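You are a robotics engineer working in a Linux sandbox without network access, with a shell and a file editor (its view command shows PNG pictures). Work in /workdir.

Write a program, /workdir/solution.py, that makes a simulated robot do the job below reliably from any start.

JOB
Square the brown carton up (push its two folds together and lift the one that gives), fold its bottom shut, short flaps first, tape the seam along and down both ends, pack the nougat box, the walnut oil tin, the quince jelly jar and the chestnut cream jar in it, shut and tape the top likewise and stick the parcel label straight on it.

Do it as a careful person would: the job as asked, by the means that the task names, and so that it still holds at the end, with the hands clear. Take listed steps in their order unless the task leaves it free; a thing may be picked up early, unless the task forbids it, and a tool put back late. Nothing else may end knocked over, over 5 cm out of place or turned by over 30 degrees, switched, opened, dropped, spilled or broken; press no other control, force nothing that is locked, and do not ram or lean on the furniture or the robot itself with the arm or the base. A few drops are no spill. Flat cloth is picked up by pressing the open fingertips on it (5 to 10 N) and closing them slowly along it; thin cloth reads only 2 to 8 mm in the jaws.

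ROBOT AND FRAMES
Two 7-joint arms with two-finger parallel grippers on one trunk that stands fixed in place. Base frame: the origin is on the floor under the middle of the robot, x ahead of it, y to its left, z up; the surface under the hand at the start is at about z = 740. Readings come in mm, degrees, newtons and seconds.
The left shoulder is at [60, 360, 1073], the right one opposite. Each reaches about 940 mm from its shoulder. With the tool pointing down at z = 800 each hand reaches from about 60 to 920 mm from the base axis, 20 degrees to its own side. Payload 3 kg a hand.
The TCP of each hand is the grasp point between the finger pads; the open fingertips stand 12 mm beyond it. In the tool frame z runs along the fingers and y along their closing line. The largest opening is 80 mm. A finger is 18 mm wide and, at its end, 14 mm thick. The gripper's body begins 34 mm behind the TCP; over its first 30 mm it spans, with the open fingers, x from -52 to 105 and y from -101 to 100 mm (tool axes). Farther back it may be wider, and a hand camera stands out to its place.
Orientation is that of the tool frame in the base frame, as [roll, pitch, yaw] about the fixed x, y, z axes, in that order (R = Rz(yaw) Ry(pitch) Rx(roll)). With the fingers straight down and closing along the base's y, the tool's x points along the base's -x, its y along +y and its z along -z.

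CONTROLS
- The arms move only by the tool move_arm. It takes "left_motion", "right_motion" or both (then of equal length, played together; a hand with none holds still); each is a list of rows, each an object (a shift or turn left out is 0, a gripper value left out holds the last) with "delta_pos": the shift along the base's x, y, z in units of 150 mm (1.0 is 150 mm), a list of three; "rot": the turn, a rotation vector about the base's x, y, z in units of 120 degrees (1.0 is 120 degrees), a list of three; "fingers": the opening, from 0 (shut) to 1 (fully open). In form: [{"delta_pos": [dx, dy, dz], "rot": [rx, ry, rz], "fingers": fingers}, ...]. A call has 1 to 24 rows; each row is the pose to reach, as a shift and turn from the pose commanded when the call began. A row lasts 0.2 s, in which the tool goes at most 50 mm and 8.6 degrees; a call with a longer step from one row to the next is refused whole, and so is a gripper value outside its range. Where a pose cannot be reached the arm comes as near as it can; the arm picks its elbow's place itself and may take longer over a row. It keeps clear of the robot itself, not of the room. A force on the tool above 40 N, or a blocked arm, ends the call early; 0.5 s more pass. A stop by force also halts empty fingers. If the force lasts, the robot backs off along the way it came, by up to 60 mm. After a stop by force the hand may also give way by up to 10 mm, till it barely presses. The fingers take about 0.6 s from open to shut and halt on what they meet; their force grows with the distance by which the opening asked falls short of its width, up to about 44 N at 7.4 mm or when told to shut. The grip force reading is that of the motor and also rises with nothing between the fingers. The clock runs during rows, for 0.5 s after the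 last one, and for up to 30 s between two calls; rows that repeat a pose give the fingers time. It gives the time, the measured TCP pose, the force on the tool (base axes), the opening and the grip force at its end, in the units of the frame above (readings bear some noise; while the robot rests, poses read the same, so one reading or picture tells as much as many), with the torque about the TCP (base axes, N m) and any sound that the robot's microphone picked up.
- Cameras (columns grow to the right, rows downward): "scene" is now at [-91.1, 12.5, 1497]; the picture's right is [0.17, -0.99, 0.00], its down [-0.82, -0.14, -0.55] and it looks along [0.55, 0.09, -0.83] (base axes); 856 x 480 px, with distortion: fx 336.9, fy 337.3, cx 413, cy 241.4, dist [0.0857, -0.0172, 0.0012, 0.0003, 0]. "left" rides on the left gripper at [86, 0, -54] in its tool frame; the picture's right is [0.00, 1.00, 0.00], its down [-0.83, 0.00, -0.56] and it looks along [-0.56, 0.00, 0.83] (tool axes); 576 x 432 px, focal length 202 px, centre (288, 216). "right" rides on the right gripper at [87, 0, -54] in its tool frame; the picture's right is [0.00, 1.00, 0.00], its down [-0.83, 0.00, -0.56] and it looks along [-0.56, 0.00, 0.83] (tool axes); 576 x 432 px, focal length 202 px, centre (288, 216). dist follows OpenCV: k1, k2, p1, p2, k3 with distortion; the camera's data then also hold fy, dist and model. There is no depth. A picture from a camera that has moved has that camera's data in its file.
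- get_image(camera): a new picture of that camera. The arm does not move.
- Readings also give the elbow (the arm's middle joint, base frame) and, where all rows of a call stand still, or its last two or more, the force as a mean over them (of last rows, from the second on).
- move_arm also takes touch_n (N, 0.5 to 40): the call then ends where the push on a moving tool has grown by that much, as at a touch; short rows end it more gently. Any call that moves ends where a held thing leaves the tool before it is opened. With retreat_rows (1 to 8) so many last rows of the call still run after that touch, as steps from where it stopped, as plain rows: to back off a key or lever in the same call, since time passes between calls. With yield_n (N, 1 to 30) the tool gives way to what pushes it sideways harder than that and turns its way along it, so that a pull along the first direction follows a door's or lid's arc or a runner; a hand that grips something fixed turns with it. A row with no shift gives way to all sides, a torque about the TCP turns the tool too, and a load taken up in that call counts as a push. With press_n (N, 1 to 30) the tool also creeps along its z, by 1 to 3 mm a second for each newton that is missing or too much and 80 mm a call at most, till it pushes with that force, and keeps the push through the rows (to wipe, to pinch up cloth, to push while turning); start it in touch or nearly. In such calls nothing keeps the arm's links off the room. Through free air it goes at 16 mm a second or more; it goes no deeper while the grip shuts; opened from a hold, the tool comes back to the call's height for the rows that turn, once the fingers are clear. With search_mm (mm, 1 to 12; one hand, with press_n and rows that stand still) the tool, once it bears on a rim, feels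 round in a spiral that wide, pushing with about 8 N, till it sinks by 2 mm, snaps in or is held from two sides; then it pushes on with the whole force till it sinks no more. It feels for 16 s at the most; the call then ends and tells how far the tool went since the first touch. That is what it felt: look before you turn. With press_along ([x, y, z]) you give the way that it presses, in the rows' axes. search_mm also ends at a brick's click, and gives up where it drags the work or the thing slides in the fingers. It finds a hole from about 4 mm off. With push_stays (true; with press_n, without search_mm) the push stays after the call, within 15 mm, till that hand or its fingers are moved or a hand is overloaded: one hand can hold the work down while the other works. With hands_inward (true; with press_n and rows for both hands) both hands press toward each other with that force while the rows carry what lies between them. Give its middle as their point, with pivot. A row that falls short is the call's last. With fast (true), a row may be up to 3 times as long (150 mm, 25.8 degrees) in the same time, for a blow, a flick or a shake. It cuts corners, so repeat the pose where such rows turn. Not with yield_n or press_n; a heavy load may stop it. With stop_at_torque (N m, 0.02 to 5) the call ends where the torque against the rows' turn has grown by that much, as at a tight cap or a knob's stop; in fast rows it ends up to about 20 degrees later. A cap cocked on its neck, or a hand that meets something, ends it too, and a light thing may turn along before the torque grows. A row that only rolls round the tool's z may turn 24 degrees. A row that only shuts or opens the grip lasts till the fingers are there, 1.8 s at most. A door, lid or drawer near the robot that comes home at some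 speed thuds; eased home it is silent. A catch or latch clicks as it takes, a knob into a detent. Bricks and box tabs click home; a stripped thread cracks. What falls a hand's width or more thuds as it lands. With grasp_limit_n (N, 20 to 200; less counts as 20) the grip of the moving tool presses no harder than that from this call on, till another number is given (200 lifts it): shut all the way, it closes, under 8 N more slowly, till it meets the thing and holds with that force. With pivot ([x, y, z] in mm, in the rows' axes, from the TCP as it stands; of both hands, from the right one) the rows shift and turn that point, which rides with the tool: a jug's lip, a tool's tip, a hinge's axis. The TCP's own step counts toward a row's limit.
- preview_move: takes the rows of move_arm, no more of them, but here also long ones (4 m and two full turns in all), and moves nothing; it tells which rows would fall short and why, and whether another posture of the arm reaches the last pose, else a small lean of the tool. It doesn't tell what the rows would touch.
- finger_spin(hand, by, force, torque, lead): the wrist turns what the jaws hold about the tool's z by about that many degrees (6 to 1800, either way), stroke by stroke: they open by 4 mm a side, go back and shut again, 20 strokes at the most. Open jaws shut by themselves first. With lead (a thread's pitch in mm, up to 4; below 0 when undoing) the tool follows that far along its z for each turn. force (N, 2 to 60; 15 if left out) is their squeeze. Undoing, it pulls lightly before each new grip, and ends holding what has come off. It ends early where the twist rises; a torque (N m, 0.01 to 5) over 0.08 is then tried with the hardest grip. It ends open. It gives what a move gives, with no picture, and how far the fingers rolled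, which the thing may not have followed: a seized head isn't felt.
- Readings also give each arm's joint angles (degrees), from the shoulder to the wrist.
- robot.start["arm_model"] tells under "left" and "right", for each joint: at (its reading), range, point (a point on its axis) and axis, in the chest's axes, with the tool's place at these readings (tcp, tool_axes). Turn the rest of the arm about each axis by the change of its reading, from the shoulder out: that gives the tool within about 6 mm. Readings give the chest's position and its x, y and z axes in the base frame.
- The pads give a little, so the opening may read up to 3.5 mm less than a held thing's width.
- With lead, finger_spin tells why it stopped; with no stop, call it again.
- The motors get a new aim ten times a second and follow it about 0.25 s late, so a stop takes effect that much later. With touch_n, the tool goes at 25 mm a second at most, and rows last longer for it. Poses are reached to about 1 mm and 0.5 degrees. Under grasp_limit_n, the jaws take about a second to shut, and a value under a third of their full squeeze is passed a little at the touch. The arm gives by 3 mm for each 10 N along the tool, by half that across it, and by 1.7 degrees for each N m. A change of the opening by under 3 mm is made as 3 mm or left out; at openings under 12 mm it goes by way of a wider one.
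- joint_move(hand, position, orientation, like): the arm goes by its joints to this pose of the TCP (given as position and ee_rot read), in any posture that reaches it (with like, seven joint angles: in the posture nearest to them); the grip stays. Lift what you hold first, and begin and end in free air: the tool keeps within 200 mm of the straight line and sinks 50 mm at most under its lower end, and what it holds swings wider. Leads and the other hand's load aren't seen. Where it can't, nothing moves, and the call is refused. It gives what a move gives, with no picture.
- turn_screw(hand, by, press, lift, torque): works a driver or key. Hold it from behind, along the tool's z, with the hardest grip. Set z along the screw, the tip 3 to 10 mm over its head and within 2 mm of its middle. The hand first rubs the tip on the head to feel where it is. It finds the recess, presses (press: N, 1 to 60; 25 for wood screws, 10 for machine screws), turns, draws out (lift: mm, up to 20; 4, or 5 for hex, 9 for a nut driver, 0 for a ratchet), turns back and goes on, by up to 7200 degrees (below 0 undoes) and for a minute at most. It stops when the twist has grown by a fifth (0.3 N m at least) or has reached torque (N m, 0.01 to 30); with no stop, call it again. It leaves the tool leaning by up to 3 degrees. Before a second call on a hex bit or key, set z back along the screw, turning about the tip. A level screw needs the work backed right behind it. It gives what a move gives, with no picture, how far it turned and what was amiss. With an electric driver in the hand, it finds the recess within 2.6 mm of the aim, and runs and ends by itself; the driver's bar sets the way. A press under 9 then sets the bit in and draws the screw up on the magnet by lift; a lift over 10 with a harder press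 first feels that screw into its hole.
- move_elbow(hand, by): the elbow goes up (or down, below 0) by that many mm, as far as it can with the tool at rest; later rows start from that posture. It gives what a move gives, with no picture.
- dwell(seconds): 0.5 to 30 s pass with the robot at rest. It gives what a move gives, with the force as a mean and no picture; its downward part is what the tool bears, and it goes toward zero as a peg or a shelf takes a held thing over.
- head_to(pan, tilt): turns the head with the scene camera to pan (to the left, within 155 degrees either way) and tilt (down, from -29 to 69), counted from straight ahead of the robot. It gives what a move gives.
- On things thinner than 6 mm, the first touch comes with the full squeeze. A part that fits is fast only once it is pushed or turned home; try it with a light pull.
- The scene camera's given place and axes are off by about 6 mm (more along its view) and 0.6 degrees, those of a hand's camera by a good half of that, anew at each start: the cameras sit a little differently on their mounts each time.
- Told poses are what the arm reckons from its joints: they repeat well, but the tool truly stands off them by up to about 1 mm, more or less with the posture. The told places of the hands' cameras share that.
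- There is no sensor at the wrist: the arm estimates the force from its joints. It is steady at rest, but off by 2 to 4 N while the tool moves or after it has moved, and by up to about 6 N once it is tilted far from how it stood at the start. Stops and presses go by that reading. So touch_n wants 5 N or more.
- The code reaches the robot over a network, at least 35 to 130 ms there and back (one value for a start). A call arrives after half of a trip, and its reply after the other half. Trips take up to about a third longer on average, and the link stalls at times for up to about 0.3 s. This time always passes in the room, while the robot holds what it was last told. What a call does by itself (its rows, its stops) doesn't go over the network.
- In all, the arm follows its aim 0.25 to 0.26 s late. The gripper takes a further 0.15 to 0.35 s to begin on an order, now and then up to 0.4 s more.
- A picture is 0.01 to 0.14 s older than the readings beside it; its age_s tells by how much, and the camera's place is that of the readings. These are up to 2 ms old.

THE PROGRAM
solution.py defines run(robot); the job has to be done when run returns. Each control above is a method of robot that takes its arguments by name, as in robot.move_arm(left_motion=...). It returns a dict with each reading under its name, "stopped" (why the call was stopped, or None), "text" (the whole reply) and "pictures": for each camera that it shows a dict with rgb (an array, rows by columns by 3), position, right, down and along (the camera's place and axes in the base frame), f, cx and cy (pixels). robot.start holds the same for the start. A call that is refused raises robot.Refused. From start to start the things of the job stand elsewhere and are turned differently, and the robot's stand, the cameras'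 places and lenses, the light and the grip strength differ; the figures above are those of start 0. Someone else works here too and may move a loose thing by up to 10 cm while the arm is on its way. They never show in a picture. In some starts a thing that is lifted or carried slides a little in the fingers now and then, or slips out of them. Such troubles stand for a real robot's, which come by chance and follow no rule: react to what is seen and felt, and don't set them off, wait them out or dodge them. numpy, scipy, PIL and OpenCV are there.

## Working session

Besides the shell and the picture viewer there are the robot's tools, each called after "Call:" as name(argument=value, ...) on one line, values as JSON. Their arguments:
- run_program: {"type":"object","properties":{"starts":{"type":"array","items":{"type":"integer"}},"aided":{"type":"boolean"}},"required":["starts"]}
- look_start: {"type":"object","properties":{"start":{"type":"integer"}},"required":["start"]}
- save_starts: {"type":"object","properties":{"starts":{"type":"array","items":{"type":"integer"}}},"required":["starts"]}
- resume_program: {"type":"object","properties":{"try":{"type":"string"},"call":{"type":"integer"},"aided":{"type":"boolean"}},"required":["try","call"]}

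Start 0 reads:
t: 0.0
left_position: [496.1, 283.8, 1091.8]
left_ee_rot: [180.0, 0.0, -180.0]
left_ft_force: [0.0, 0.0, 0.0]
left_ft_torque: [0.0, 0.0, 0.0]
left_gripper_width: 80.0
left_grasp_force: 0.0
left_joint angles: [3.6, -19.1, 5.9, 135.9, 2.2, 63.2, 8.2]
left_elbow: [33.9, 353.1, 1397.8]
right_position: [645.2, -187.6, 1057.1]
right_ee_rot: [-180.0, 0.0, -180.0]
right_ft_force: [0.0, 0.0, 0.0]
right_ft_torque: [0.0, 0.0, 0.0]
right_gripper_width: 80.0
right_grasp_force: 0.0
right_joint angles: [12.4, 11.3, 4.3, 106.0, -0.9, 62.7, 17.0]
right_elbow: [197.9, -322.9, 1367.0]
chest position: [-0.2, 0.0, 1073.2]
chest axes: [[1.0, 0.0, 0.0], [0.0, 1.0, 0.0], [0.0, 0.0, 1.0]]
head pan, tilt: [9.7, 56.4]
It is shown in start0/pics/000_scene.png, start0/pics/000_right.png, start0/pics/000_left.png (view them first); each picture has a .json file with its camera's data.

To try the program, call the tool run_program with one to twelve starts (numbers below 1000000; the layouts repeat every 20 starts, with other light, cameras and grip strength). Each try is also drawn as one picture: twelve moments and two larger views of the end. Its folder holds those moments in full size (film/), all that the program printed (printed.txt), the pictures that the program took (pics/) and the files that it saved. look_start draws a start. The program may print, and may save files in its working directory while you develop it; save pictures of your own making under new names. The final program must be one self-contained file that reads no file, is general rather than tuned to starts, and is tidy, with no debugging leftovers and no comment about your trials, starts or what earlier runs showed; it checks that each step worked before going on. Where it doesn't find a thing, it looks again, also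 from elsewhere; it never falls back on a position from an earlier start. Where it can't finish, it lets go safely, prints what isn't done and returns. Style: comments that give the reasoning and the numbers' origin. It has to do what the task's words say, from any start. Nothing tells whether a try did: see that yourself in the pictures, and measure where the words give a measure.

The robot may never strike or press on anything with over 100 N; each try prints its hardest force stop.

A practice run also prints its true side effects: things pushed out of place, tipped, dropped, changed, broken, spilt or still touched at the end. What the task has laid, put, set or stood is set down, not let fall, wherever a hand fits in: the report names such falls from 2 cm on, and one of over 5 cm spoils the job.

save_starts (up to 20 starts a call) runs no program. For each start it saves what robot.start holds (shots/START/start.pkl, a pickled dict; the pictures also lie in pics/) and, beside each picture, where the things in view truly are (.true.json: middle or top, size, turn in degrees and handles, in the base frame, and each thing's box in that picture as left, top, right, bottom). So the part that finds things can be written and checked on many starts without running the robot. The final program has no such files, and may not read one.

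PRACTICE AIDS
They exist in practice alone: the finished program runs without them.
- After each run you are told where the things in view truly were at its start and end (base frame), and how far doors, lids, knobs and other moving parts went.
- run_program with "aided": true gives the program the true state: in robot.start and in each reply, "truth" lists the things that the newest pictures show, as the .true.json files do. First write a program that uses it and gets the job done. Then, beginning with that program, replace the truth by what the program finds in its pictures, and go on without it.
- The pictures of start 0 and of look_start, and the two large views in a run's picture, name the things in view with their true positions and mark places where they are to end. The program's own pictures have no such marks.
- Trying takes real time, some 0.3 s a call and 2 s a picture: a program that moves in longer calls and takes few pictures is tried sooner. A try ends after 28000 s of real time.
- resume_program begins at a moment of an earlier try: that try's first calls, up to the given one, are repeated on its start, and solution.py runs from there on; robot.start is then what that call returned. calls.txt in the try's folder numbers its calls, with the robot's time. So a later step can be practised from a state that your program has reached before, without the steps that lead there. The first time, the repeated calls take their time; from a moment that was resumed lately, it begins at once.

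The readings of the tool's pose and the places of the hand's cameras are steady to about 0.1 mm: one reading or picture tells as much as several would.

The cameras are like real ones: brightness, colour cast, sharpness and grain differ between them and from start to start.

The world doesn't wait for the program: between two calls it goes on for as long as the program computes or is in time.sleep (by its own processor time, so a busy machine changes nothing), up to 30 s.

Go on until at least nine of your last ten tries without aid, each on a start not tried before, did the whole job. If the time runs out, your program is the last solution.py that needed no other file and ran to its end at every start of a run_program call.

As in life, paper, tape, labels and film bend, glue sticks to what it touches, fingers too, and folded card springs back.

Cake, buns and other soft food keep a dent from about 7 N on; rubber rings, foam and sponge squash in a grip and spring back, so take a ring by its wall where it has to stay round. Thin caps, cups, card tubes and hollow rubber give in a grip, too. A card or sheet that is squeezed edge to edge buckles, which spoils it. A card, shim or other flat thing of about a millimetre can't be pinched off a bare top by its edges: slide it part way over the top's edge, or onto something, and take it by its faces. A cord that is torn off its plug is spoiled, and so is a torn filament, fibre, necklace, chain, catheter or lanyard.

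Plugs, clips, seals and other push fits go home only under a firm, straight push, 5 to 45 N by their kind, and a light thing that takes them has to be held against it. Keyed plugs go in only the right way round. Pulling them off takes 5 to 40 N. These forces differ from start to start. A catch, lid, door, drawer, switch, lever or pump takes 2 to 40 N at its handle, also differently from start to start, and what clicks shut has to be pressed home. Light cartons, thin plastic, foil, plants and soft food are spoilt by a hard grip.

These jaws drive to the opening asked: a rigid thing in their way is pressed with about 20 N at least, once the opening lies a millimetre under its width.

```bash
cd /workdir; ls -laR . | head -50; cat start0/pics/*.json; nproc; free -g; python3 -c "import sys, cv2, scipy, numpy; print(sys.version, cv2.__version__, scipy.__version__, numpy.__version__)"
```

```text
.:
total 16
drwxr-xr-x  4 agent agent 4096 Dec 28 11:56 .
drwxr-xr-x 22 root  root  4096 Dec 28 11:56 ..
drwxr-xr-x  2 agent agent 4096 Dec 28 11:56 pics
drwxr-xr-x  3 agent agent 4096 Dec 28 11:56 start0

./pics:
total 8
drwxr-xr-x 2 agent agent 4096 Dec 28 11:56 .
drwxr-xr-x 4 agent agent 4096 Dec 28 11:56 ..

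./start0:
total 12
drwxr-xr-x 3 agent agent 4096 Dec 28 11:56 .
drwxr-xr-x 4 agent agent 4096 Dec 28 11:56 ..
drwxr-xr-x 2 agent agent 4096 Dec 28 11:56 pics

./start0/pics:
total 1176
drwxr-xr-x 2 agent agent   4096 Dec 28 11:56 .
drwxr-xr-x 3 agent agent   4096 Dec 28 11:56 ..
-rw-r--r-- 1 agent agent    193 Jan  1  1970 000_left.json
-rw-r--r-- 1 agent agent 374943 Jan  1  1970 000_left.png
-rw-r--r-- 1 agent agent    196 Jan  1  1970 000_right.json
-rw-r--r-- 1 agent agent 322849 Jan  1  1970 000_right.png
-rw-r--r-- 1 agent agent    273 Jan  1  1970 000_scene.json
-rw-r--r-- 1 agent agent 482643 Jan  1  1970 000_scene.png
{"position": [410.2, 284.8, 1145.0], "right": [0.0001, 1.0, -0.0012], "down": [0.8268, 0.0006, 0.5626], "along": [0.5626, -0.001, -0.8268], "f": 201.7, "cx": 288.0, "cy": 216.0, "age_s": 0.043}{"position": [558.6, -187.3, 1110.4], "right": [-0.0003, 1.0, -0.0004], "down": [0.8266, 0.0005, 0.5627], "along": [0.5627, -0.0001, -0.8266], "f": 201.7, "cx": 288.0, "cy": 216.0, "age_s": 0.044}{"position": [-91.1, 12.5, 1497.0], "right": [0.1688, -0.9857, 0.0], "down": [-0.8209, -0.1405, -0.5536], "along": [0.5456, 0.0934, -0.8328], "f": 336.9, "cx": 413.0, "cy": 241.4, "fy": 337.3, "dist": [0.0857, -0.0172, 0.0012, 0.0003, 0], "model": "radial", "age_s": 0.031}2
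               total        used        free      shared  buff/cache   available
Mem:               3           0           3           0           0           3
Swap:              0           0           0
3.13.15 (main, Aug  5 2026, 12:25:43) [GCC 15.3.0] 4.12.0 1.16.1 2.3.5
```

View /workdir/start0/pics/000_scene.png

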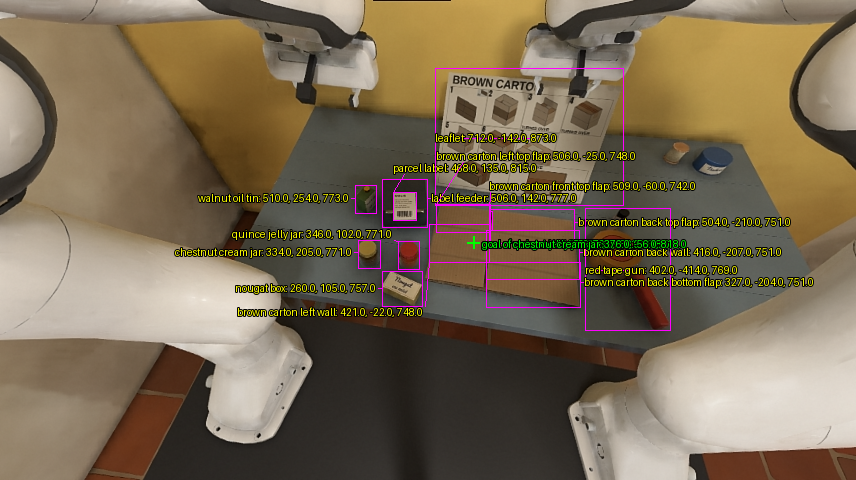

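View /workdir/start0/pics/000_right.png

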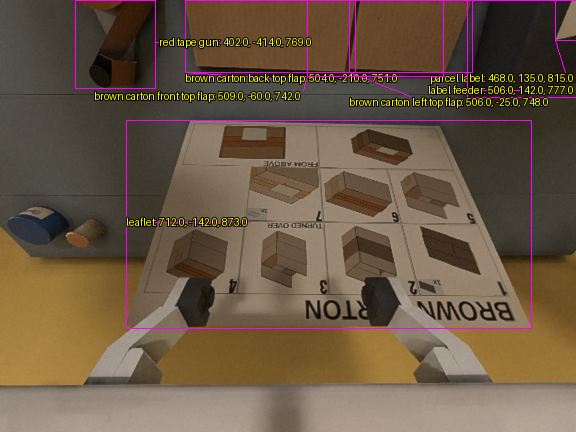

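View /workdir/start0/pics/000_left.png

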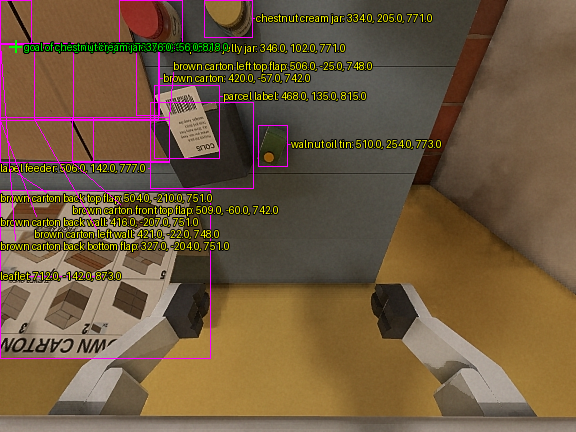

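Call:
save_starts(starts=[0,1,2,3,4,5,6,7,8,9,10,11,12,13,14,15,16,17,18,19])

```text
shots/0: start.pkl, pics/000_scene.true.json, pics/000_right.true.json, pics/000_left.true.json
shots/1: start.pkl, pics/000_scene.true.json, pics/000_right.true.json, pics/000_left.true.json
shots/2: start.pkl, pics/000_scene.true.json, pics/000_right.true.json, pics/000_left.true.json
shots/3: start.pkl, pics/000_scene.true.json, pics/000_right.true.json, pics/000_left.true.json
shots/4: start.pkl, pics/000_scene.true.json, pics/000_right.true.json, pics/000_left.true.json
shots/5: start.pkl, pics/000_scene.true.json, pics/000_right.true.json, pics/000_left.true.json
shots/6: start.pkl, pics/000_scene.true.json, pics/000_right.true.json, pics/000_left.true.json
shots/7: start.pkl, pics/000_scene.true.json, pics/000_right.true.json, pics/000_left.true.json
shots/8: start.pkl, pics/000_scene.true.json, pics/000_right.true.json, pics/000_left.true.json
shots/9: start.pkl, pics/000_scene.true.json, pics/000_right.true.json, pics/000_left.true.json
shots/10: start.pkl, pics/000_scene.true.json, pics/000_right.true.json, pics/000_left.true.json
shots/11: start.pkl, pics/000_scene.true.json, pics/000_right.true.json, pics/000_left.true.json
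shots/12: start.pkl, pics/000_scene.true.json, pics/000_right.true.json, pics/000_left.true.json
shots/13: start.pkl, pics/000_scene.true.json, pics/000_right.true.json, pics/000_left.true.json
shots/14: start.pkl, pics/000_scene.true.json, pics/000_right.true.json, pics/000_left.true.json
shots/15: start.pkl, pics/000_scene.true.json, pics/000_right.true.json, pics/000_left.true.json
shots/16: start.pkl, pics/000_scene.true.json, pics/000_right.true.json, pics/000_left.true.json
shots/17: start.pkl, pics/000_scene.true.json, pics/000_right.true.json, pics/000_left.true.json
shots/18: start.pkl, pics/000_scene.true.json, pics/000_right.true.json, pics/000_left.true.json
shots/19: start.pkl, pics/000_scene.true.json, pics/000_right.true.json, pics/000_left.true.json
```

Call:
look_start(start=1)

```text
t: 0.0
left_position: [558.5, 112.0, 1041.8]
left_ee_rot: [-180.0, 0.0, -180.0]
left_ft_force: [0.0, 0.0, 0.0]
left_ft_torque: [0.0, 0.0, 0.0]
left_gripper_width: 79.9
left_grasp_force: 0.0
left_joint angles: [21.2, 3.1, 5.3, 119.1, -0.3, 57.7, 26.7]
left_elbow: [150.2, 316.8, 1384.0]
right_position: [583.5, -366.7, 1022.3]
right_ee_rot: [180.0, 0.0, 179.9]
right_ft_force: [0.0, 0.0, 0.0]
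right_ft_torque: [0.0, 0.0, 0.0]
right_gripper_width: 79.9
right_grasp_force: 0.0
right_joint angles: [-0.4, -0.9, -0.4, 127.3, 0.0, 53.7, -0.7]
right_elbow: [137.1, -360.8, 1389.9]
chest position: [0.1, -0.1, 1073.0]
chest axes: [[1.0, 0.0, 0.0], [0.0, 1.0, 0.0], [0.0, 0.0, 1.0]]
head pan, tilt: [-0.1, 57.6]
pictures: runs/002_start1/pics/000_scene.png, runs/002_start1/pics/000_right.png, runs/002_start1/pics/000_left.png
```

```bash
cd /workdir; ls -R shots/0 runs; cat shots/0/pics/000_scene.true.json; python3 -c "
import pickle
s=pickle.load(open('shots/0/start.pkl','rb'))
for k,v in s.items():
    if k=='pictures':
        for c,p in v.items(): print(c,{a:(b if a!='rgb' else b.shape) for a,b in p.items()})
    else: print(k,':',v)
"
```

```text
runs:
002_start1

runs/002_start1:
pics

runs/002_start1/pics:
000_left.json
000_left.png
000_right.json
000_right.png
000_scene.json
000_scene.png

shots/0:
pics
start.pkl

shots/0/pics:
000_left.json
000_left.png
000_left.true.json
000_right.json
000_right.png
000_right.true.json
000_scene.json
000_scene.png
000_scene.true.json
{"time_s": 0.0, "things": [{"name": "brown carton", "centre": [420.0, -57.0, 742.0], "size": [220.0, 101.0, 4.0], "yaw": -92.0, "tilt": 0, "foot_top_z": [740.0, 743.0]}, {"name": "nougat box", "centre": [260.0, 105.0, 757.0], "size": [85.0, 45.0, 34.0], "yaw": -107.0, "tilt": 0, "foot_top_z": [740.0, 774.0], "box": [382, 271, 422, 306]}, {"name": "brown carton inside", "top": [376.0, -56.0, 818.0], "size": [208.0, 138.0], "yaw": -92.0}, {"name": "walnut oil tin", "centre": [510.0, 254.0, 773.0], "size": [52.0, 36.0, 67.0], "yaw": -23.0, "tilt": 0, "foot_top_z": [740.0, 807.0], "box": [355, 185, 376, 213]}, {"name": "quince jelly jar", "centre": [346.0, 102.0, 771.0], "size": [52.0, 52.0, 62.0], "yaw":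 167.0, "tilt": 0, "foot_top_z": [740.0, 802.0], "box": [398, 241, 419, 269]}, {"name": "chestnut cream jar", "centre": [334.0, 205.0, 771.0], "size": [52.0, 52.0, 62.0], "yaw": 157.0, "tilt": 0, "foot_top_z": [740.0, 802.0], "box": [358, 240, 380, 268]}, {"name": "parcel label", "centre": [468.0, 135.0, 815.0], "size": [60.0, 90.0, 0.0], "yaw": -79.0, "tilt": 0, "foot_top_z": [814.0, 816.0], "box": [393, 192, 416, 220]}, {"name": "leaflet", "centre": [712.0, -142.0, 873.0], "size": [420.0, 193.0, 265.0], "yaw": -91.0, "tilt": 0, "foot_top_z": [740.0, 1005.0], "box": [435, 68, 623, 205]}, {"name": "brown carton back top flap", "centre": [504.0, -210.0, 751.0], "handles": [[534.0, -211.0, 751.0]], "moves": "turns", "axis": [0.03, 1.0, 0.0], "pivot": [466.0, -209.0, 751.0], "now": 0.0, "shut_open": [90.0, 0.0], "box": [490, 209, 574, 243]}, {"name": "label feeder", "centre": [506.0, 142.0, 777.0], "size": [120.0, 118.0, 75.0], "yaw": -79.0, "tilt": 0, "foot_top_z": [740.0, 815.0], "box": [382, 179, 427, 227]}, {"name": "brown carton front top flap", "centre": [509.0, -60.0, 742.0], "handles": [[539.0, -61.0, 742.0]], "moves": "turns", "axis": [-0.03, -1.0, 0.0], "pivot": [471.0, -59.0, 742.0], "now": 0.0, "shut_open": [90.0, 0.0], "box": [489, 211, 492, 230]}, {"name": "brown carton left top flap", "centre": [506.0, -25.0, 748.0], "handles": [[536.0, -26.0, 748.0]], "moves": "turns", "axis": [0.03, 1.0, -0.03], "pivot": [468.0, -24.0, 748.0], "now": 0.0, "shut_open": [90.0, 0.0], "box": [436, 204, 490, 232]}, {"name": "brown carton back wall", "centre": [416.0, -207.0, 751.0], "moves": "turns", "axis": [-1.0, 0.03, 0.0], "pivot": [412.0, -317.0, 749.0], "now": 178.0, "shut_open": [90.0, 0.0], "box": [486, 230, 579, 279]}, {"name": "brown carton left wall", "centre": [421.0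, -22.0, 748.0], "moves": "turns", "axis": [-1.0, 0.03, 0.0], "pivot": [419.0, -97.0, 749.0], "now": 2.0, "shut_open": [90.0, 0.0], "box": [429, 224, 489, 262]}, {"name": "red tape gun", "centre": [402.0, -414.0, 769.0], "size": [307.0, 125.0, 58.0], "yaw": 13.0, "tilt": 0, "foot_top_z": [740.0, 798.0], "handles": [[315.0, -452.0, 769.0]], "box": [585, 208, 670, 330]}, {"name": "brown carton back bottom flap", "centre": [327.0, -204.0, 751.0], "handles": [[296.0, -239.0, 751.0]], "moves": "turns", "axis": [-0.03, -1.0, 0.0], "pivot": [365.0, -206.0, 751.0], "now": 0.0, "shut_open": [90.0, 0.0], "box": [486, 262, 580, 307]}]}stopped : None
text : t: 0.0
left_position: [496.1, 283.8, 1091.8]
left_ee_rot: [180.0, 0.0, -180.0]
left_ft_force: [0.0, 0.0, 0.0]
left_ft_torque: [0.0, 0.0, 0.0]
left_gripper_width: 80.0
left_grasp_force: 0.0
left_joint angles: [3.6, -19.1, 5.9, 135.9, 2.2, 63.2, 8.2]
left_elbow: [33.9, 353.1, 1397.8]
right_position: [645.2, -187.6, 1057.1]
right_ee_rot: [-180.0, 0.0, -180.0]
right_ft_force: [0.0, 0.0, 0.0]
right_ft_torque: [0.0, 0.0, 0.0]
right_gripper_width: 80.0
right_grasp_force: 0.0
right_joint angles: [12.4, 11.3, 4.3, 106.0, -0.9, 62.7, 17.0]
right_elbow: [197.9, -322.9, 1367.0]
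chest position: [-0.2, 0.0, 1073.2]
chest axes: [[1.0, 0.0, 0.0], [0.0, 1.0, 0.0], [0.0, 0.0, 1.0]]
head pan, tilt: [9.7, 56.4]
t : 0.0
left_position : [496.1, 283.8, 1091.8]
left_ee_rot : [180.0, 0.0, -180.0]
left_ft_force : [0.0, 0.0, 0.0]
left_ft_torque : [0.0, 0.0, 0.0]
left_gripper_width : 80.0
left_grasp_force : 0.0
left_joint angles : [3.6, -19.1, 5.9, 135.9, 2.2, 63.2, 8.2]
left_elbow : [33.9, 353.1, 1397.8]
right_position : [645.2, -187.6, 1057.1]
right_ee_rot : [-180.0, 0.0, -180.0]
right_ft_force : [0.0, 0.0, 0.0]
right_ft_torque : [0.0, 0.0, 0.0]
right_gripper_width : 80.0
right_grasp_force : 0.0
right_joint angles : [12.4, 11.3, 4.3, 106.0, -0.9, 62.7, 17.0]
right_elbow : [197.9, -322.9, 1367.0]
chest position : [-0.2, 0.0, 1073.2]
chest axes : [[1.0, 0.0, 0.0], [0.0, 1.0, 0.0], [0.0, 0.0, 1.0]]
head pan, tilt : [9.7, 56.4]
scene {'position': array([ -91.1,   12.5, 1497. ]), 'right': array([ 0.1688, -0.9857,  0.    ]), 'down': array([-0.8209, -0.1405, -0.5536]), 'along': array([ 0.5456,  0.0934, -0.8328]), 'f': 336.9, 'cx': 413.0, 'cy': 241.4, 'fy': 337.3, 'dist': array([ 0.0857, -0.0172,  0.0012,  0.0003,  0.    ]), 'model': 'radial', 'age_s': 0.031, 'rgb': (480, 856, 3)}
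right {'position': array([ 558.6, -187.3, 1110.4]), 'right': array([-3.e-04,  1.e+00, -4.e-04]), 'down': array([8.266e-01, 5.000e-04, 5.627e-01]), 'along': array([ 5.627e-01, -1.000e-04, -8.266e-01]), 'f': 201.7, 'cx': 288.0, 'cy': 216.0, 'age_s': 0.044, 'rgb': (432, 576, 3)}
left {'position': array([ 410.2,  284.8, 1145. ]), 'right': array([ 1.0e-04,  1.0e+00, -1.2e-03]), 'down': array([8.268e-01, 6.000e-04, 5.626e-01]), 'along': array([ 0.5626, -0.001 , -0.8268]), 'f': 201.7, 'cx': 288.0, 'cy': 216.0, 'age_s': 0.043, 'rgb': (432, 576, 3)}
arm_model : {'left': {'at': [3.57, -19.13, 5.89, 135.88, 2.17, 63.19, 8.16], 'range': [[-164.0, 164.0], [-99.0, 99.0], [-164.0, 164.0], [6.0, 174.0], [-164.0, 164.0], [-33.0, 179.0], [-209.0, 119.0]], 'point': [[60.0, 360.0, 0.0], [60.0, 360.0, 0.0], [-43.4, 366.4, 298.6], [33.5, 353.2, 325.4], [409.1, 296.2, 225.7], [409.1, 296.2, 225.7], [496.2, 283.7, 118.7]], 'axis': [[0.0, 0.0, -1.0], [0.0622, 0.9981, 0.0], [0.3271, -0.0204, -0.9448], [0.1586, 0.9868, 0.0336], [-0.8833, 0.1266, 0.4513], [0.1418, 0.9899, -0.0001], [0.0003, 0.0001, 1.0]], 'slides': [False, False, False, False, False, False, False], 'tcp': [496.1, 283.7, 18.7], 'tool_axes': [[-1.0, 0.0, 0.0003], [0.0, 1.0, -0.0001], [-0.0003, -0.0001, -1.0]]}, 'right': {'at': [12.39, 11.33, 4.3, 105.97, -0.93, 62.74, 17.02], 'range': [[-164.0, 164.0], [-99.0, 99.0], [-164.0, 164.0], [6.0, 174.0], [-164.0, 164.0], [-33.0, 179.0], [-209.0, 119.0]], 'point': [[60.0, -360.0, 0.0], [60.0, -360.0, 0.0], [120.6, -346.7, 309.8], [198.1, -323.3, 293.7], [561.0, -213.5, 191.1], [561.0, -213.5, 191.1], [645.1, -187.7, 84.1]], 'axis': [[0.0, 0.0, 1.0], [-0.2146, 0.9767, 0.0], [0.1919, 0.0422, 0.9805], [-0.2858, 0.9582, 0.0147], [0.8499, 0.2605, -0.4581], [-0.2929, 0.9562, 0.0004], [-0.0002, 0.0003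, -1.0]], 'slides': [False, False, False, False, False, False, False], 'tcp': [645.1, -187.7, -15.9], 'tool_axes': [[-1.0, -0.0002, 0.0002], [-0.0002, 1.0, 0.0003], [-0.0002, 0.0003, -1.0]]}}
```

View /workdir/runs/002_start1/pics/000_scene.png

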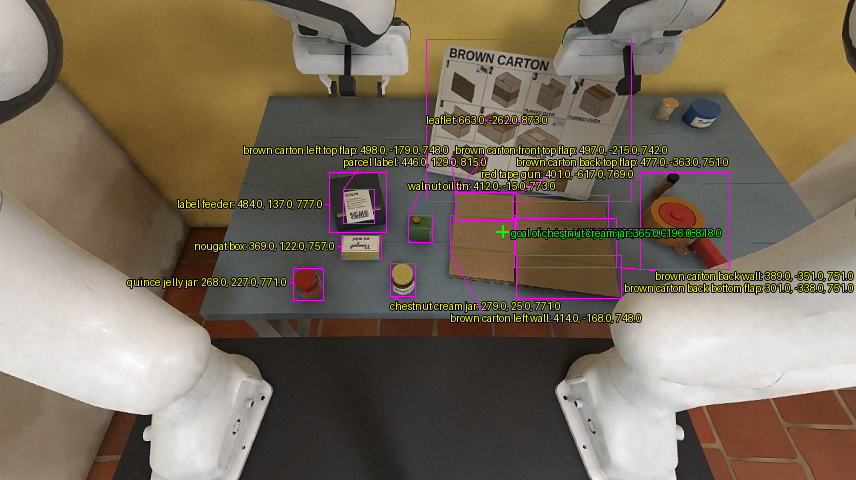

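```bash
cd /workdir; mkdir -p v; python3 -c "
import pickle,cv2,numpy as np
ims=[]
for i in range(20):
    s=pickle.load(open(f'shots/{i}/start.pkl','rb'))
    im=s['pictures']['scene']['rgb'][:,:,::-1].copy()
    im=im[30:380,150:790].copy()
    cv2.putText(im,str(i),(10,30),0,1,(0,255,0),2)
    ims.append(im)
for k in range(2):
    a=ims[k*10:k*10+10]+[ims[0]*0]*2
    cv2.imwrite(f'v/all{k}.jpg',np.vstack([np.hstack(a[j*3:j*3+3]) for j in range(4)]))
"
python3 - <<'E'
import json,glob
for i in range(20):
    T={}
    for f in glob.glob(f'/workdir/shots/{i}/pics/*.true.json'):
        for t in json.load(open(f))['things']: T[t['name']]=t
    print(i, end=' ')
    for n in ['brown carton','brown carton inside','red tape gun','label feeder','parcel label','nougat box','walnut oil tin','quince jelly jar','chestnut cream jar','leaflet']:
        t=T.get(n)
        if t: print(n.split()[-1][:3]+n[:1], [int(x) for x in t.get('centre',t.get('top'))], int(t['yaw']),end=' | ')
    print()
    print('    ',[ (n,T[n]['size']) for n in T if 'size' in T[n]] if i<3 else '')
E
```

```text
0 carb [420, -57, 742] -92 | insb [376, -56, 818] -92 | gunr [402, -414, 769] 13 | feel [506, 142, 777] -79 | labp [468, 135, 815] -79 | boxn [260, 105, 757] -107 | tinw [510, 254, 773] -23 | jarq [346, 102, 771] 167 | jarc [334, 205, 771] 157 | leal [712, -142, 873] -91 | 
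     [('brown carton', [220.0, 101.0, 4.0]), ('nougat box', [85.0, 45.0, 34.0]), ('brown carton inside', [208.0, 138.0]), ('walnut oil tin', [52.0, 36.0, 67.0]), ('quince jelly jar', [52.0, 52.0, 62.0]), ('chestnut cream jar', [52.0, 52.0, 62.0]), ('parcel label', [60.0, 90.0, 0.0]), ('leaflet', [420.0, 193.0, 265.0]), ('label feeder', [120.0, 118.0, 75.0]), ('red tape gun', [307.0, 125.0, 58.0])]
1 carb [409, -202, 742] -98 | insb [365, -196, 818] -98 | gunr [401, -617, 769] 13 | feel [484, 137, 777] -78 | labp [446, 129, 815] -78 | boxn [369, 122, 757] 90 | tinw [412, -15, 773] 83 | jarq [268, 227, 771] 79 | jarc [279, 25, 771] -78 | leal [663, -262, 873] -104 | 
     [('brown carton', [220.0, 101.0, 4.0]), ('nougat box', [85.0, 45.0, 34.0]), ('brown carton inside', [208.0, 138.0]), ('walnut oil tin', [52.0, 36.0, 67.0]), ('quince jelly jar', [52.0, 52.0, 62.0]), ('chestnut cream jar', [52.0, 52.0, 62.0]), ('parcel label', [60.0, 90.0, 0.0]), ('leaflet', [420.0, 193.0, 265.0]), ('label feeder', [120.0, 118.0, 75.0]), ('red tape gun', [307.0, 125.0, 58.0])]
2 insb [341, -136, 818] -69 | gunr [475, -437, 769] 16 | feel [601, 149, 777] -75 | labp [564, 139, 815] -75 | boxn [454, 354, 757] 41 | tinw [437, 119, 773] 15 | jarq [351, 124, 771] 138 | jarc [348, 247, 771] -177 | leal [814, -179, 873] -87 | 
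     [('nougat box', [85.0, 45.0, 34.0]), ('brown carton inside', [208.0, 138.0]), ('walnut oil tin', [52.0, 36.0, 67.0]), ('quince jelly jar', [52.0, 52.0, 62.0]), ('chestnut cream jar', [52.0, 52.0, 62.0]), ('parcel label', [60.0, 90.0, 0.0]), ('leaflet', [420.0, 193.0, 265.0]), ('label feeder', [120.0, 118.0, 75.0]), ('red tape gun', [307.0, 125.0, 58.0])]
3 carb [559, -110, 742] -111 | insb [518, -94, 818] -111 | feel [672, 131, 777] -115 | labp [637, 147, 815] -115 | boxn [510, 194, 757] 128 | tinw [547, 72, 773] -87 | jarq [422, 58, 771] -117 | jarc [396, 141, 771] -4 | 
     
4 carb [385, -75, 742] -90 | insb [340, -75, 818] -90 | feel [531, 160, 777] -90 | labp [493, 160, 815] -90 | boxn [411, 174, 757] -61 | tinw [371, 79, 773] -101 | jarq [264, 184, 771] 156 | jarc [355, 313, 771] -39 | leal [734, -150, 873] -90 | 
     
5 carb [389, -236, 742] -78 | insb [345, -246, 818] -78 | feel [577, 32, 777] -68 | labp [542, 18, 815] -68 | boxn [380, 33, 757] 178 | tinw [429, -63, 773] 1 | jarq [284, 11, 771] -72 | jarc [342, 148, 771] 40 | leal [717, -340, 873] -93 | 
     
6 carb [485, -125, 742] -90 | insb [440, -125, 818] -90 | gunr [514, -526, 769] 10 | feel [631, 110, 777] -90 | labp [593, 110, 815] -90 | boxn [549, 222, 757] -14 | tinw [487, 105, 773] -118 | jarq [373, 29, 771] -16 | jarc [436, 193, 771] 61 | leal [834, -200, 873] -90 | 
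     
7 carb [421, -110, 742] -64 | insb [381, -130, 818] -64 | feel [587, 139, 777] -82 | labp [550, 133, 815] -82 | boxn [330, 257, 757] 119 | tinw [427, 104, 773] -80 | jarq [328, 80, 771] 30 | jarc [431, 268, 771] 85 | leal [792, -160, 873] -83 | 
     
8 carb [558, -106, 742] -74 | insb [515, -118, 818] -74 | feel [625, 121, 777] -93 | labp [587, 123, 815] -93 | boxn [417, 208, 757] -9 | tinw [427, 12, 773] -22 | jarq [473, 93, 771] 105 | jarc [363, 110, 771] 141 | leal [867, -241, 873] -81 | 
     
9 carb [535, -125, 742] -90 | insb [490, -125, 818] -90 | feel [681, 110, 777] -90 | labp [643, 110, 815] -90 | boxn [557, 164, 757] 108 | tinw [568, 49, 773] 64 | jarq [472, 117, 771] 51 | jarc [472, 238, 771] -177 | 
     
10 insb [396, -181, 818] -81 | gunr [411, -544, 769] 11 | feel [573, 132, 777] -101 | labp [536, 139, 815] -101 | boxn [280, 222, 757] -166 | tinw [450, -11, 773] -171 | jarq [378, 68, 771] 121 | jarc [289, 86, 771] 14 | 
     
11 carb [425, -163, 742] -66 | insb [384, -181, 818] -66 | feel [576, 76, 777] -84 | labp [538, 72, 815] -84 | boxn [551, 262, 757] 19 | tinw [328, 67, 773] 89 | jarq [387, 186, 771] -7 | jarc [310, 165, 771] -106 | leal [791, -169, 873] -87 | 
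     
12 carb [356, -67, 742] -91 | insb [312, -66, 818] -91 | feel [431, 171, 777] -95 | labp [393, 175, 815] -95 | boxn [301, 184, 757] 35 | tinw [491, 358, 773] 97 | jarq [284, 272, 771] -173 | jarc [343, 407, 771] -53 | leal [806, 18, 873] -94 | 
     
13 carb [505, -144, 742] -99 | insb [461, -137, 818] -99 | feel [635, 194, 777] -77 | labp [598, 186, 815] -77 | boxn [505, 42, 757] -88 | tinw [653, 49, 773] -62 | jarq [424, 49, 771] -25 | jarc [472, 179, 771] -13 | 
     
14 insb [340, -175, 818] -90 | feel [531, 60, 777] -90 | labp [493, 60, 815] -90 | boxn [349, 55, 757] 97 | tinw [287, 76, 773] 100 | jarq [496, 162, 771] -3 | jarc [259, 161, 771] 148 | leal [734, -250, 873] -90 | 
     
15 carb [488, -181, 742] -96 | insb [444, -176, 818] -96 | feel [680, 37, 777] -65 | labp [646, 21, 815] -65 | boxn [538, 51, 757] -99 | tinw [598, 160, 773] -86 | jarq [450, 1, 771] -47 | jarc [445, 171, 771] 69 | 
     
16 carb [385, -75, 742] -90 | insb [340, -75, 818] -90 | feel [531, 160, 777] -90 | labp [493, 160, 815] -90 | boxn [395, 267, 757] 75 | tinw [292, 268, 773] 108 | jarq [290, 110, 771] -90 | jarc [390, 139, 771] 113 | leal [734, -150, 873] -90 | 
     
17 carb [525, -28, 742] -81 | insb [481, -35, 818] -81 | labp [653, 197, 815] -96 | boxn [374, 145, 757] -99 | tinw [482, 168, 773] 150 | jarq [427, 378, 771] -137 | jarc [539, 259, 771] 123 | leal [793, -116, 873] -88 | 
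     
18 carb [535, -176, 742] -71 | insb [493, -191, 818] -71 | feel [698, 105, 777] -90 | labp [660, 105, 815] -90 | boxn [608, 236, 757] -176 | tinw [439, 30, 773] -167 | jarq [475, 275, 771] -117 | jarc [482, 122, 771] -70 | 
     
19 carb [682, -180, 742] -85 | insb [638, -184, 818] -85 | feel [774, 144, 777] -97 | labp [737, 149, 815] -97 | boxn [628, 192, 757] -124 | tinw [710, -11, 773] 135 | jarq [561, 6, 771] -175 | jarc [623, 78, 771] 85 | 
     
```

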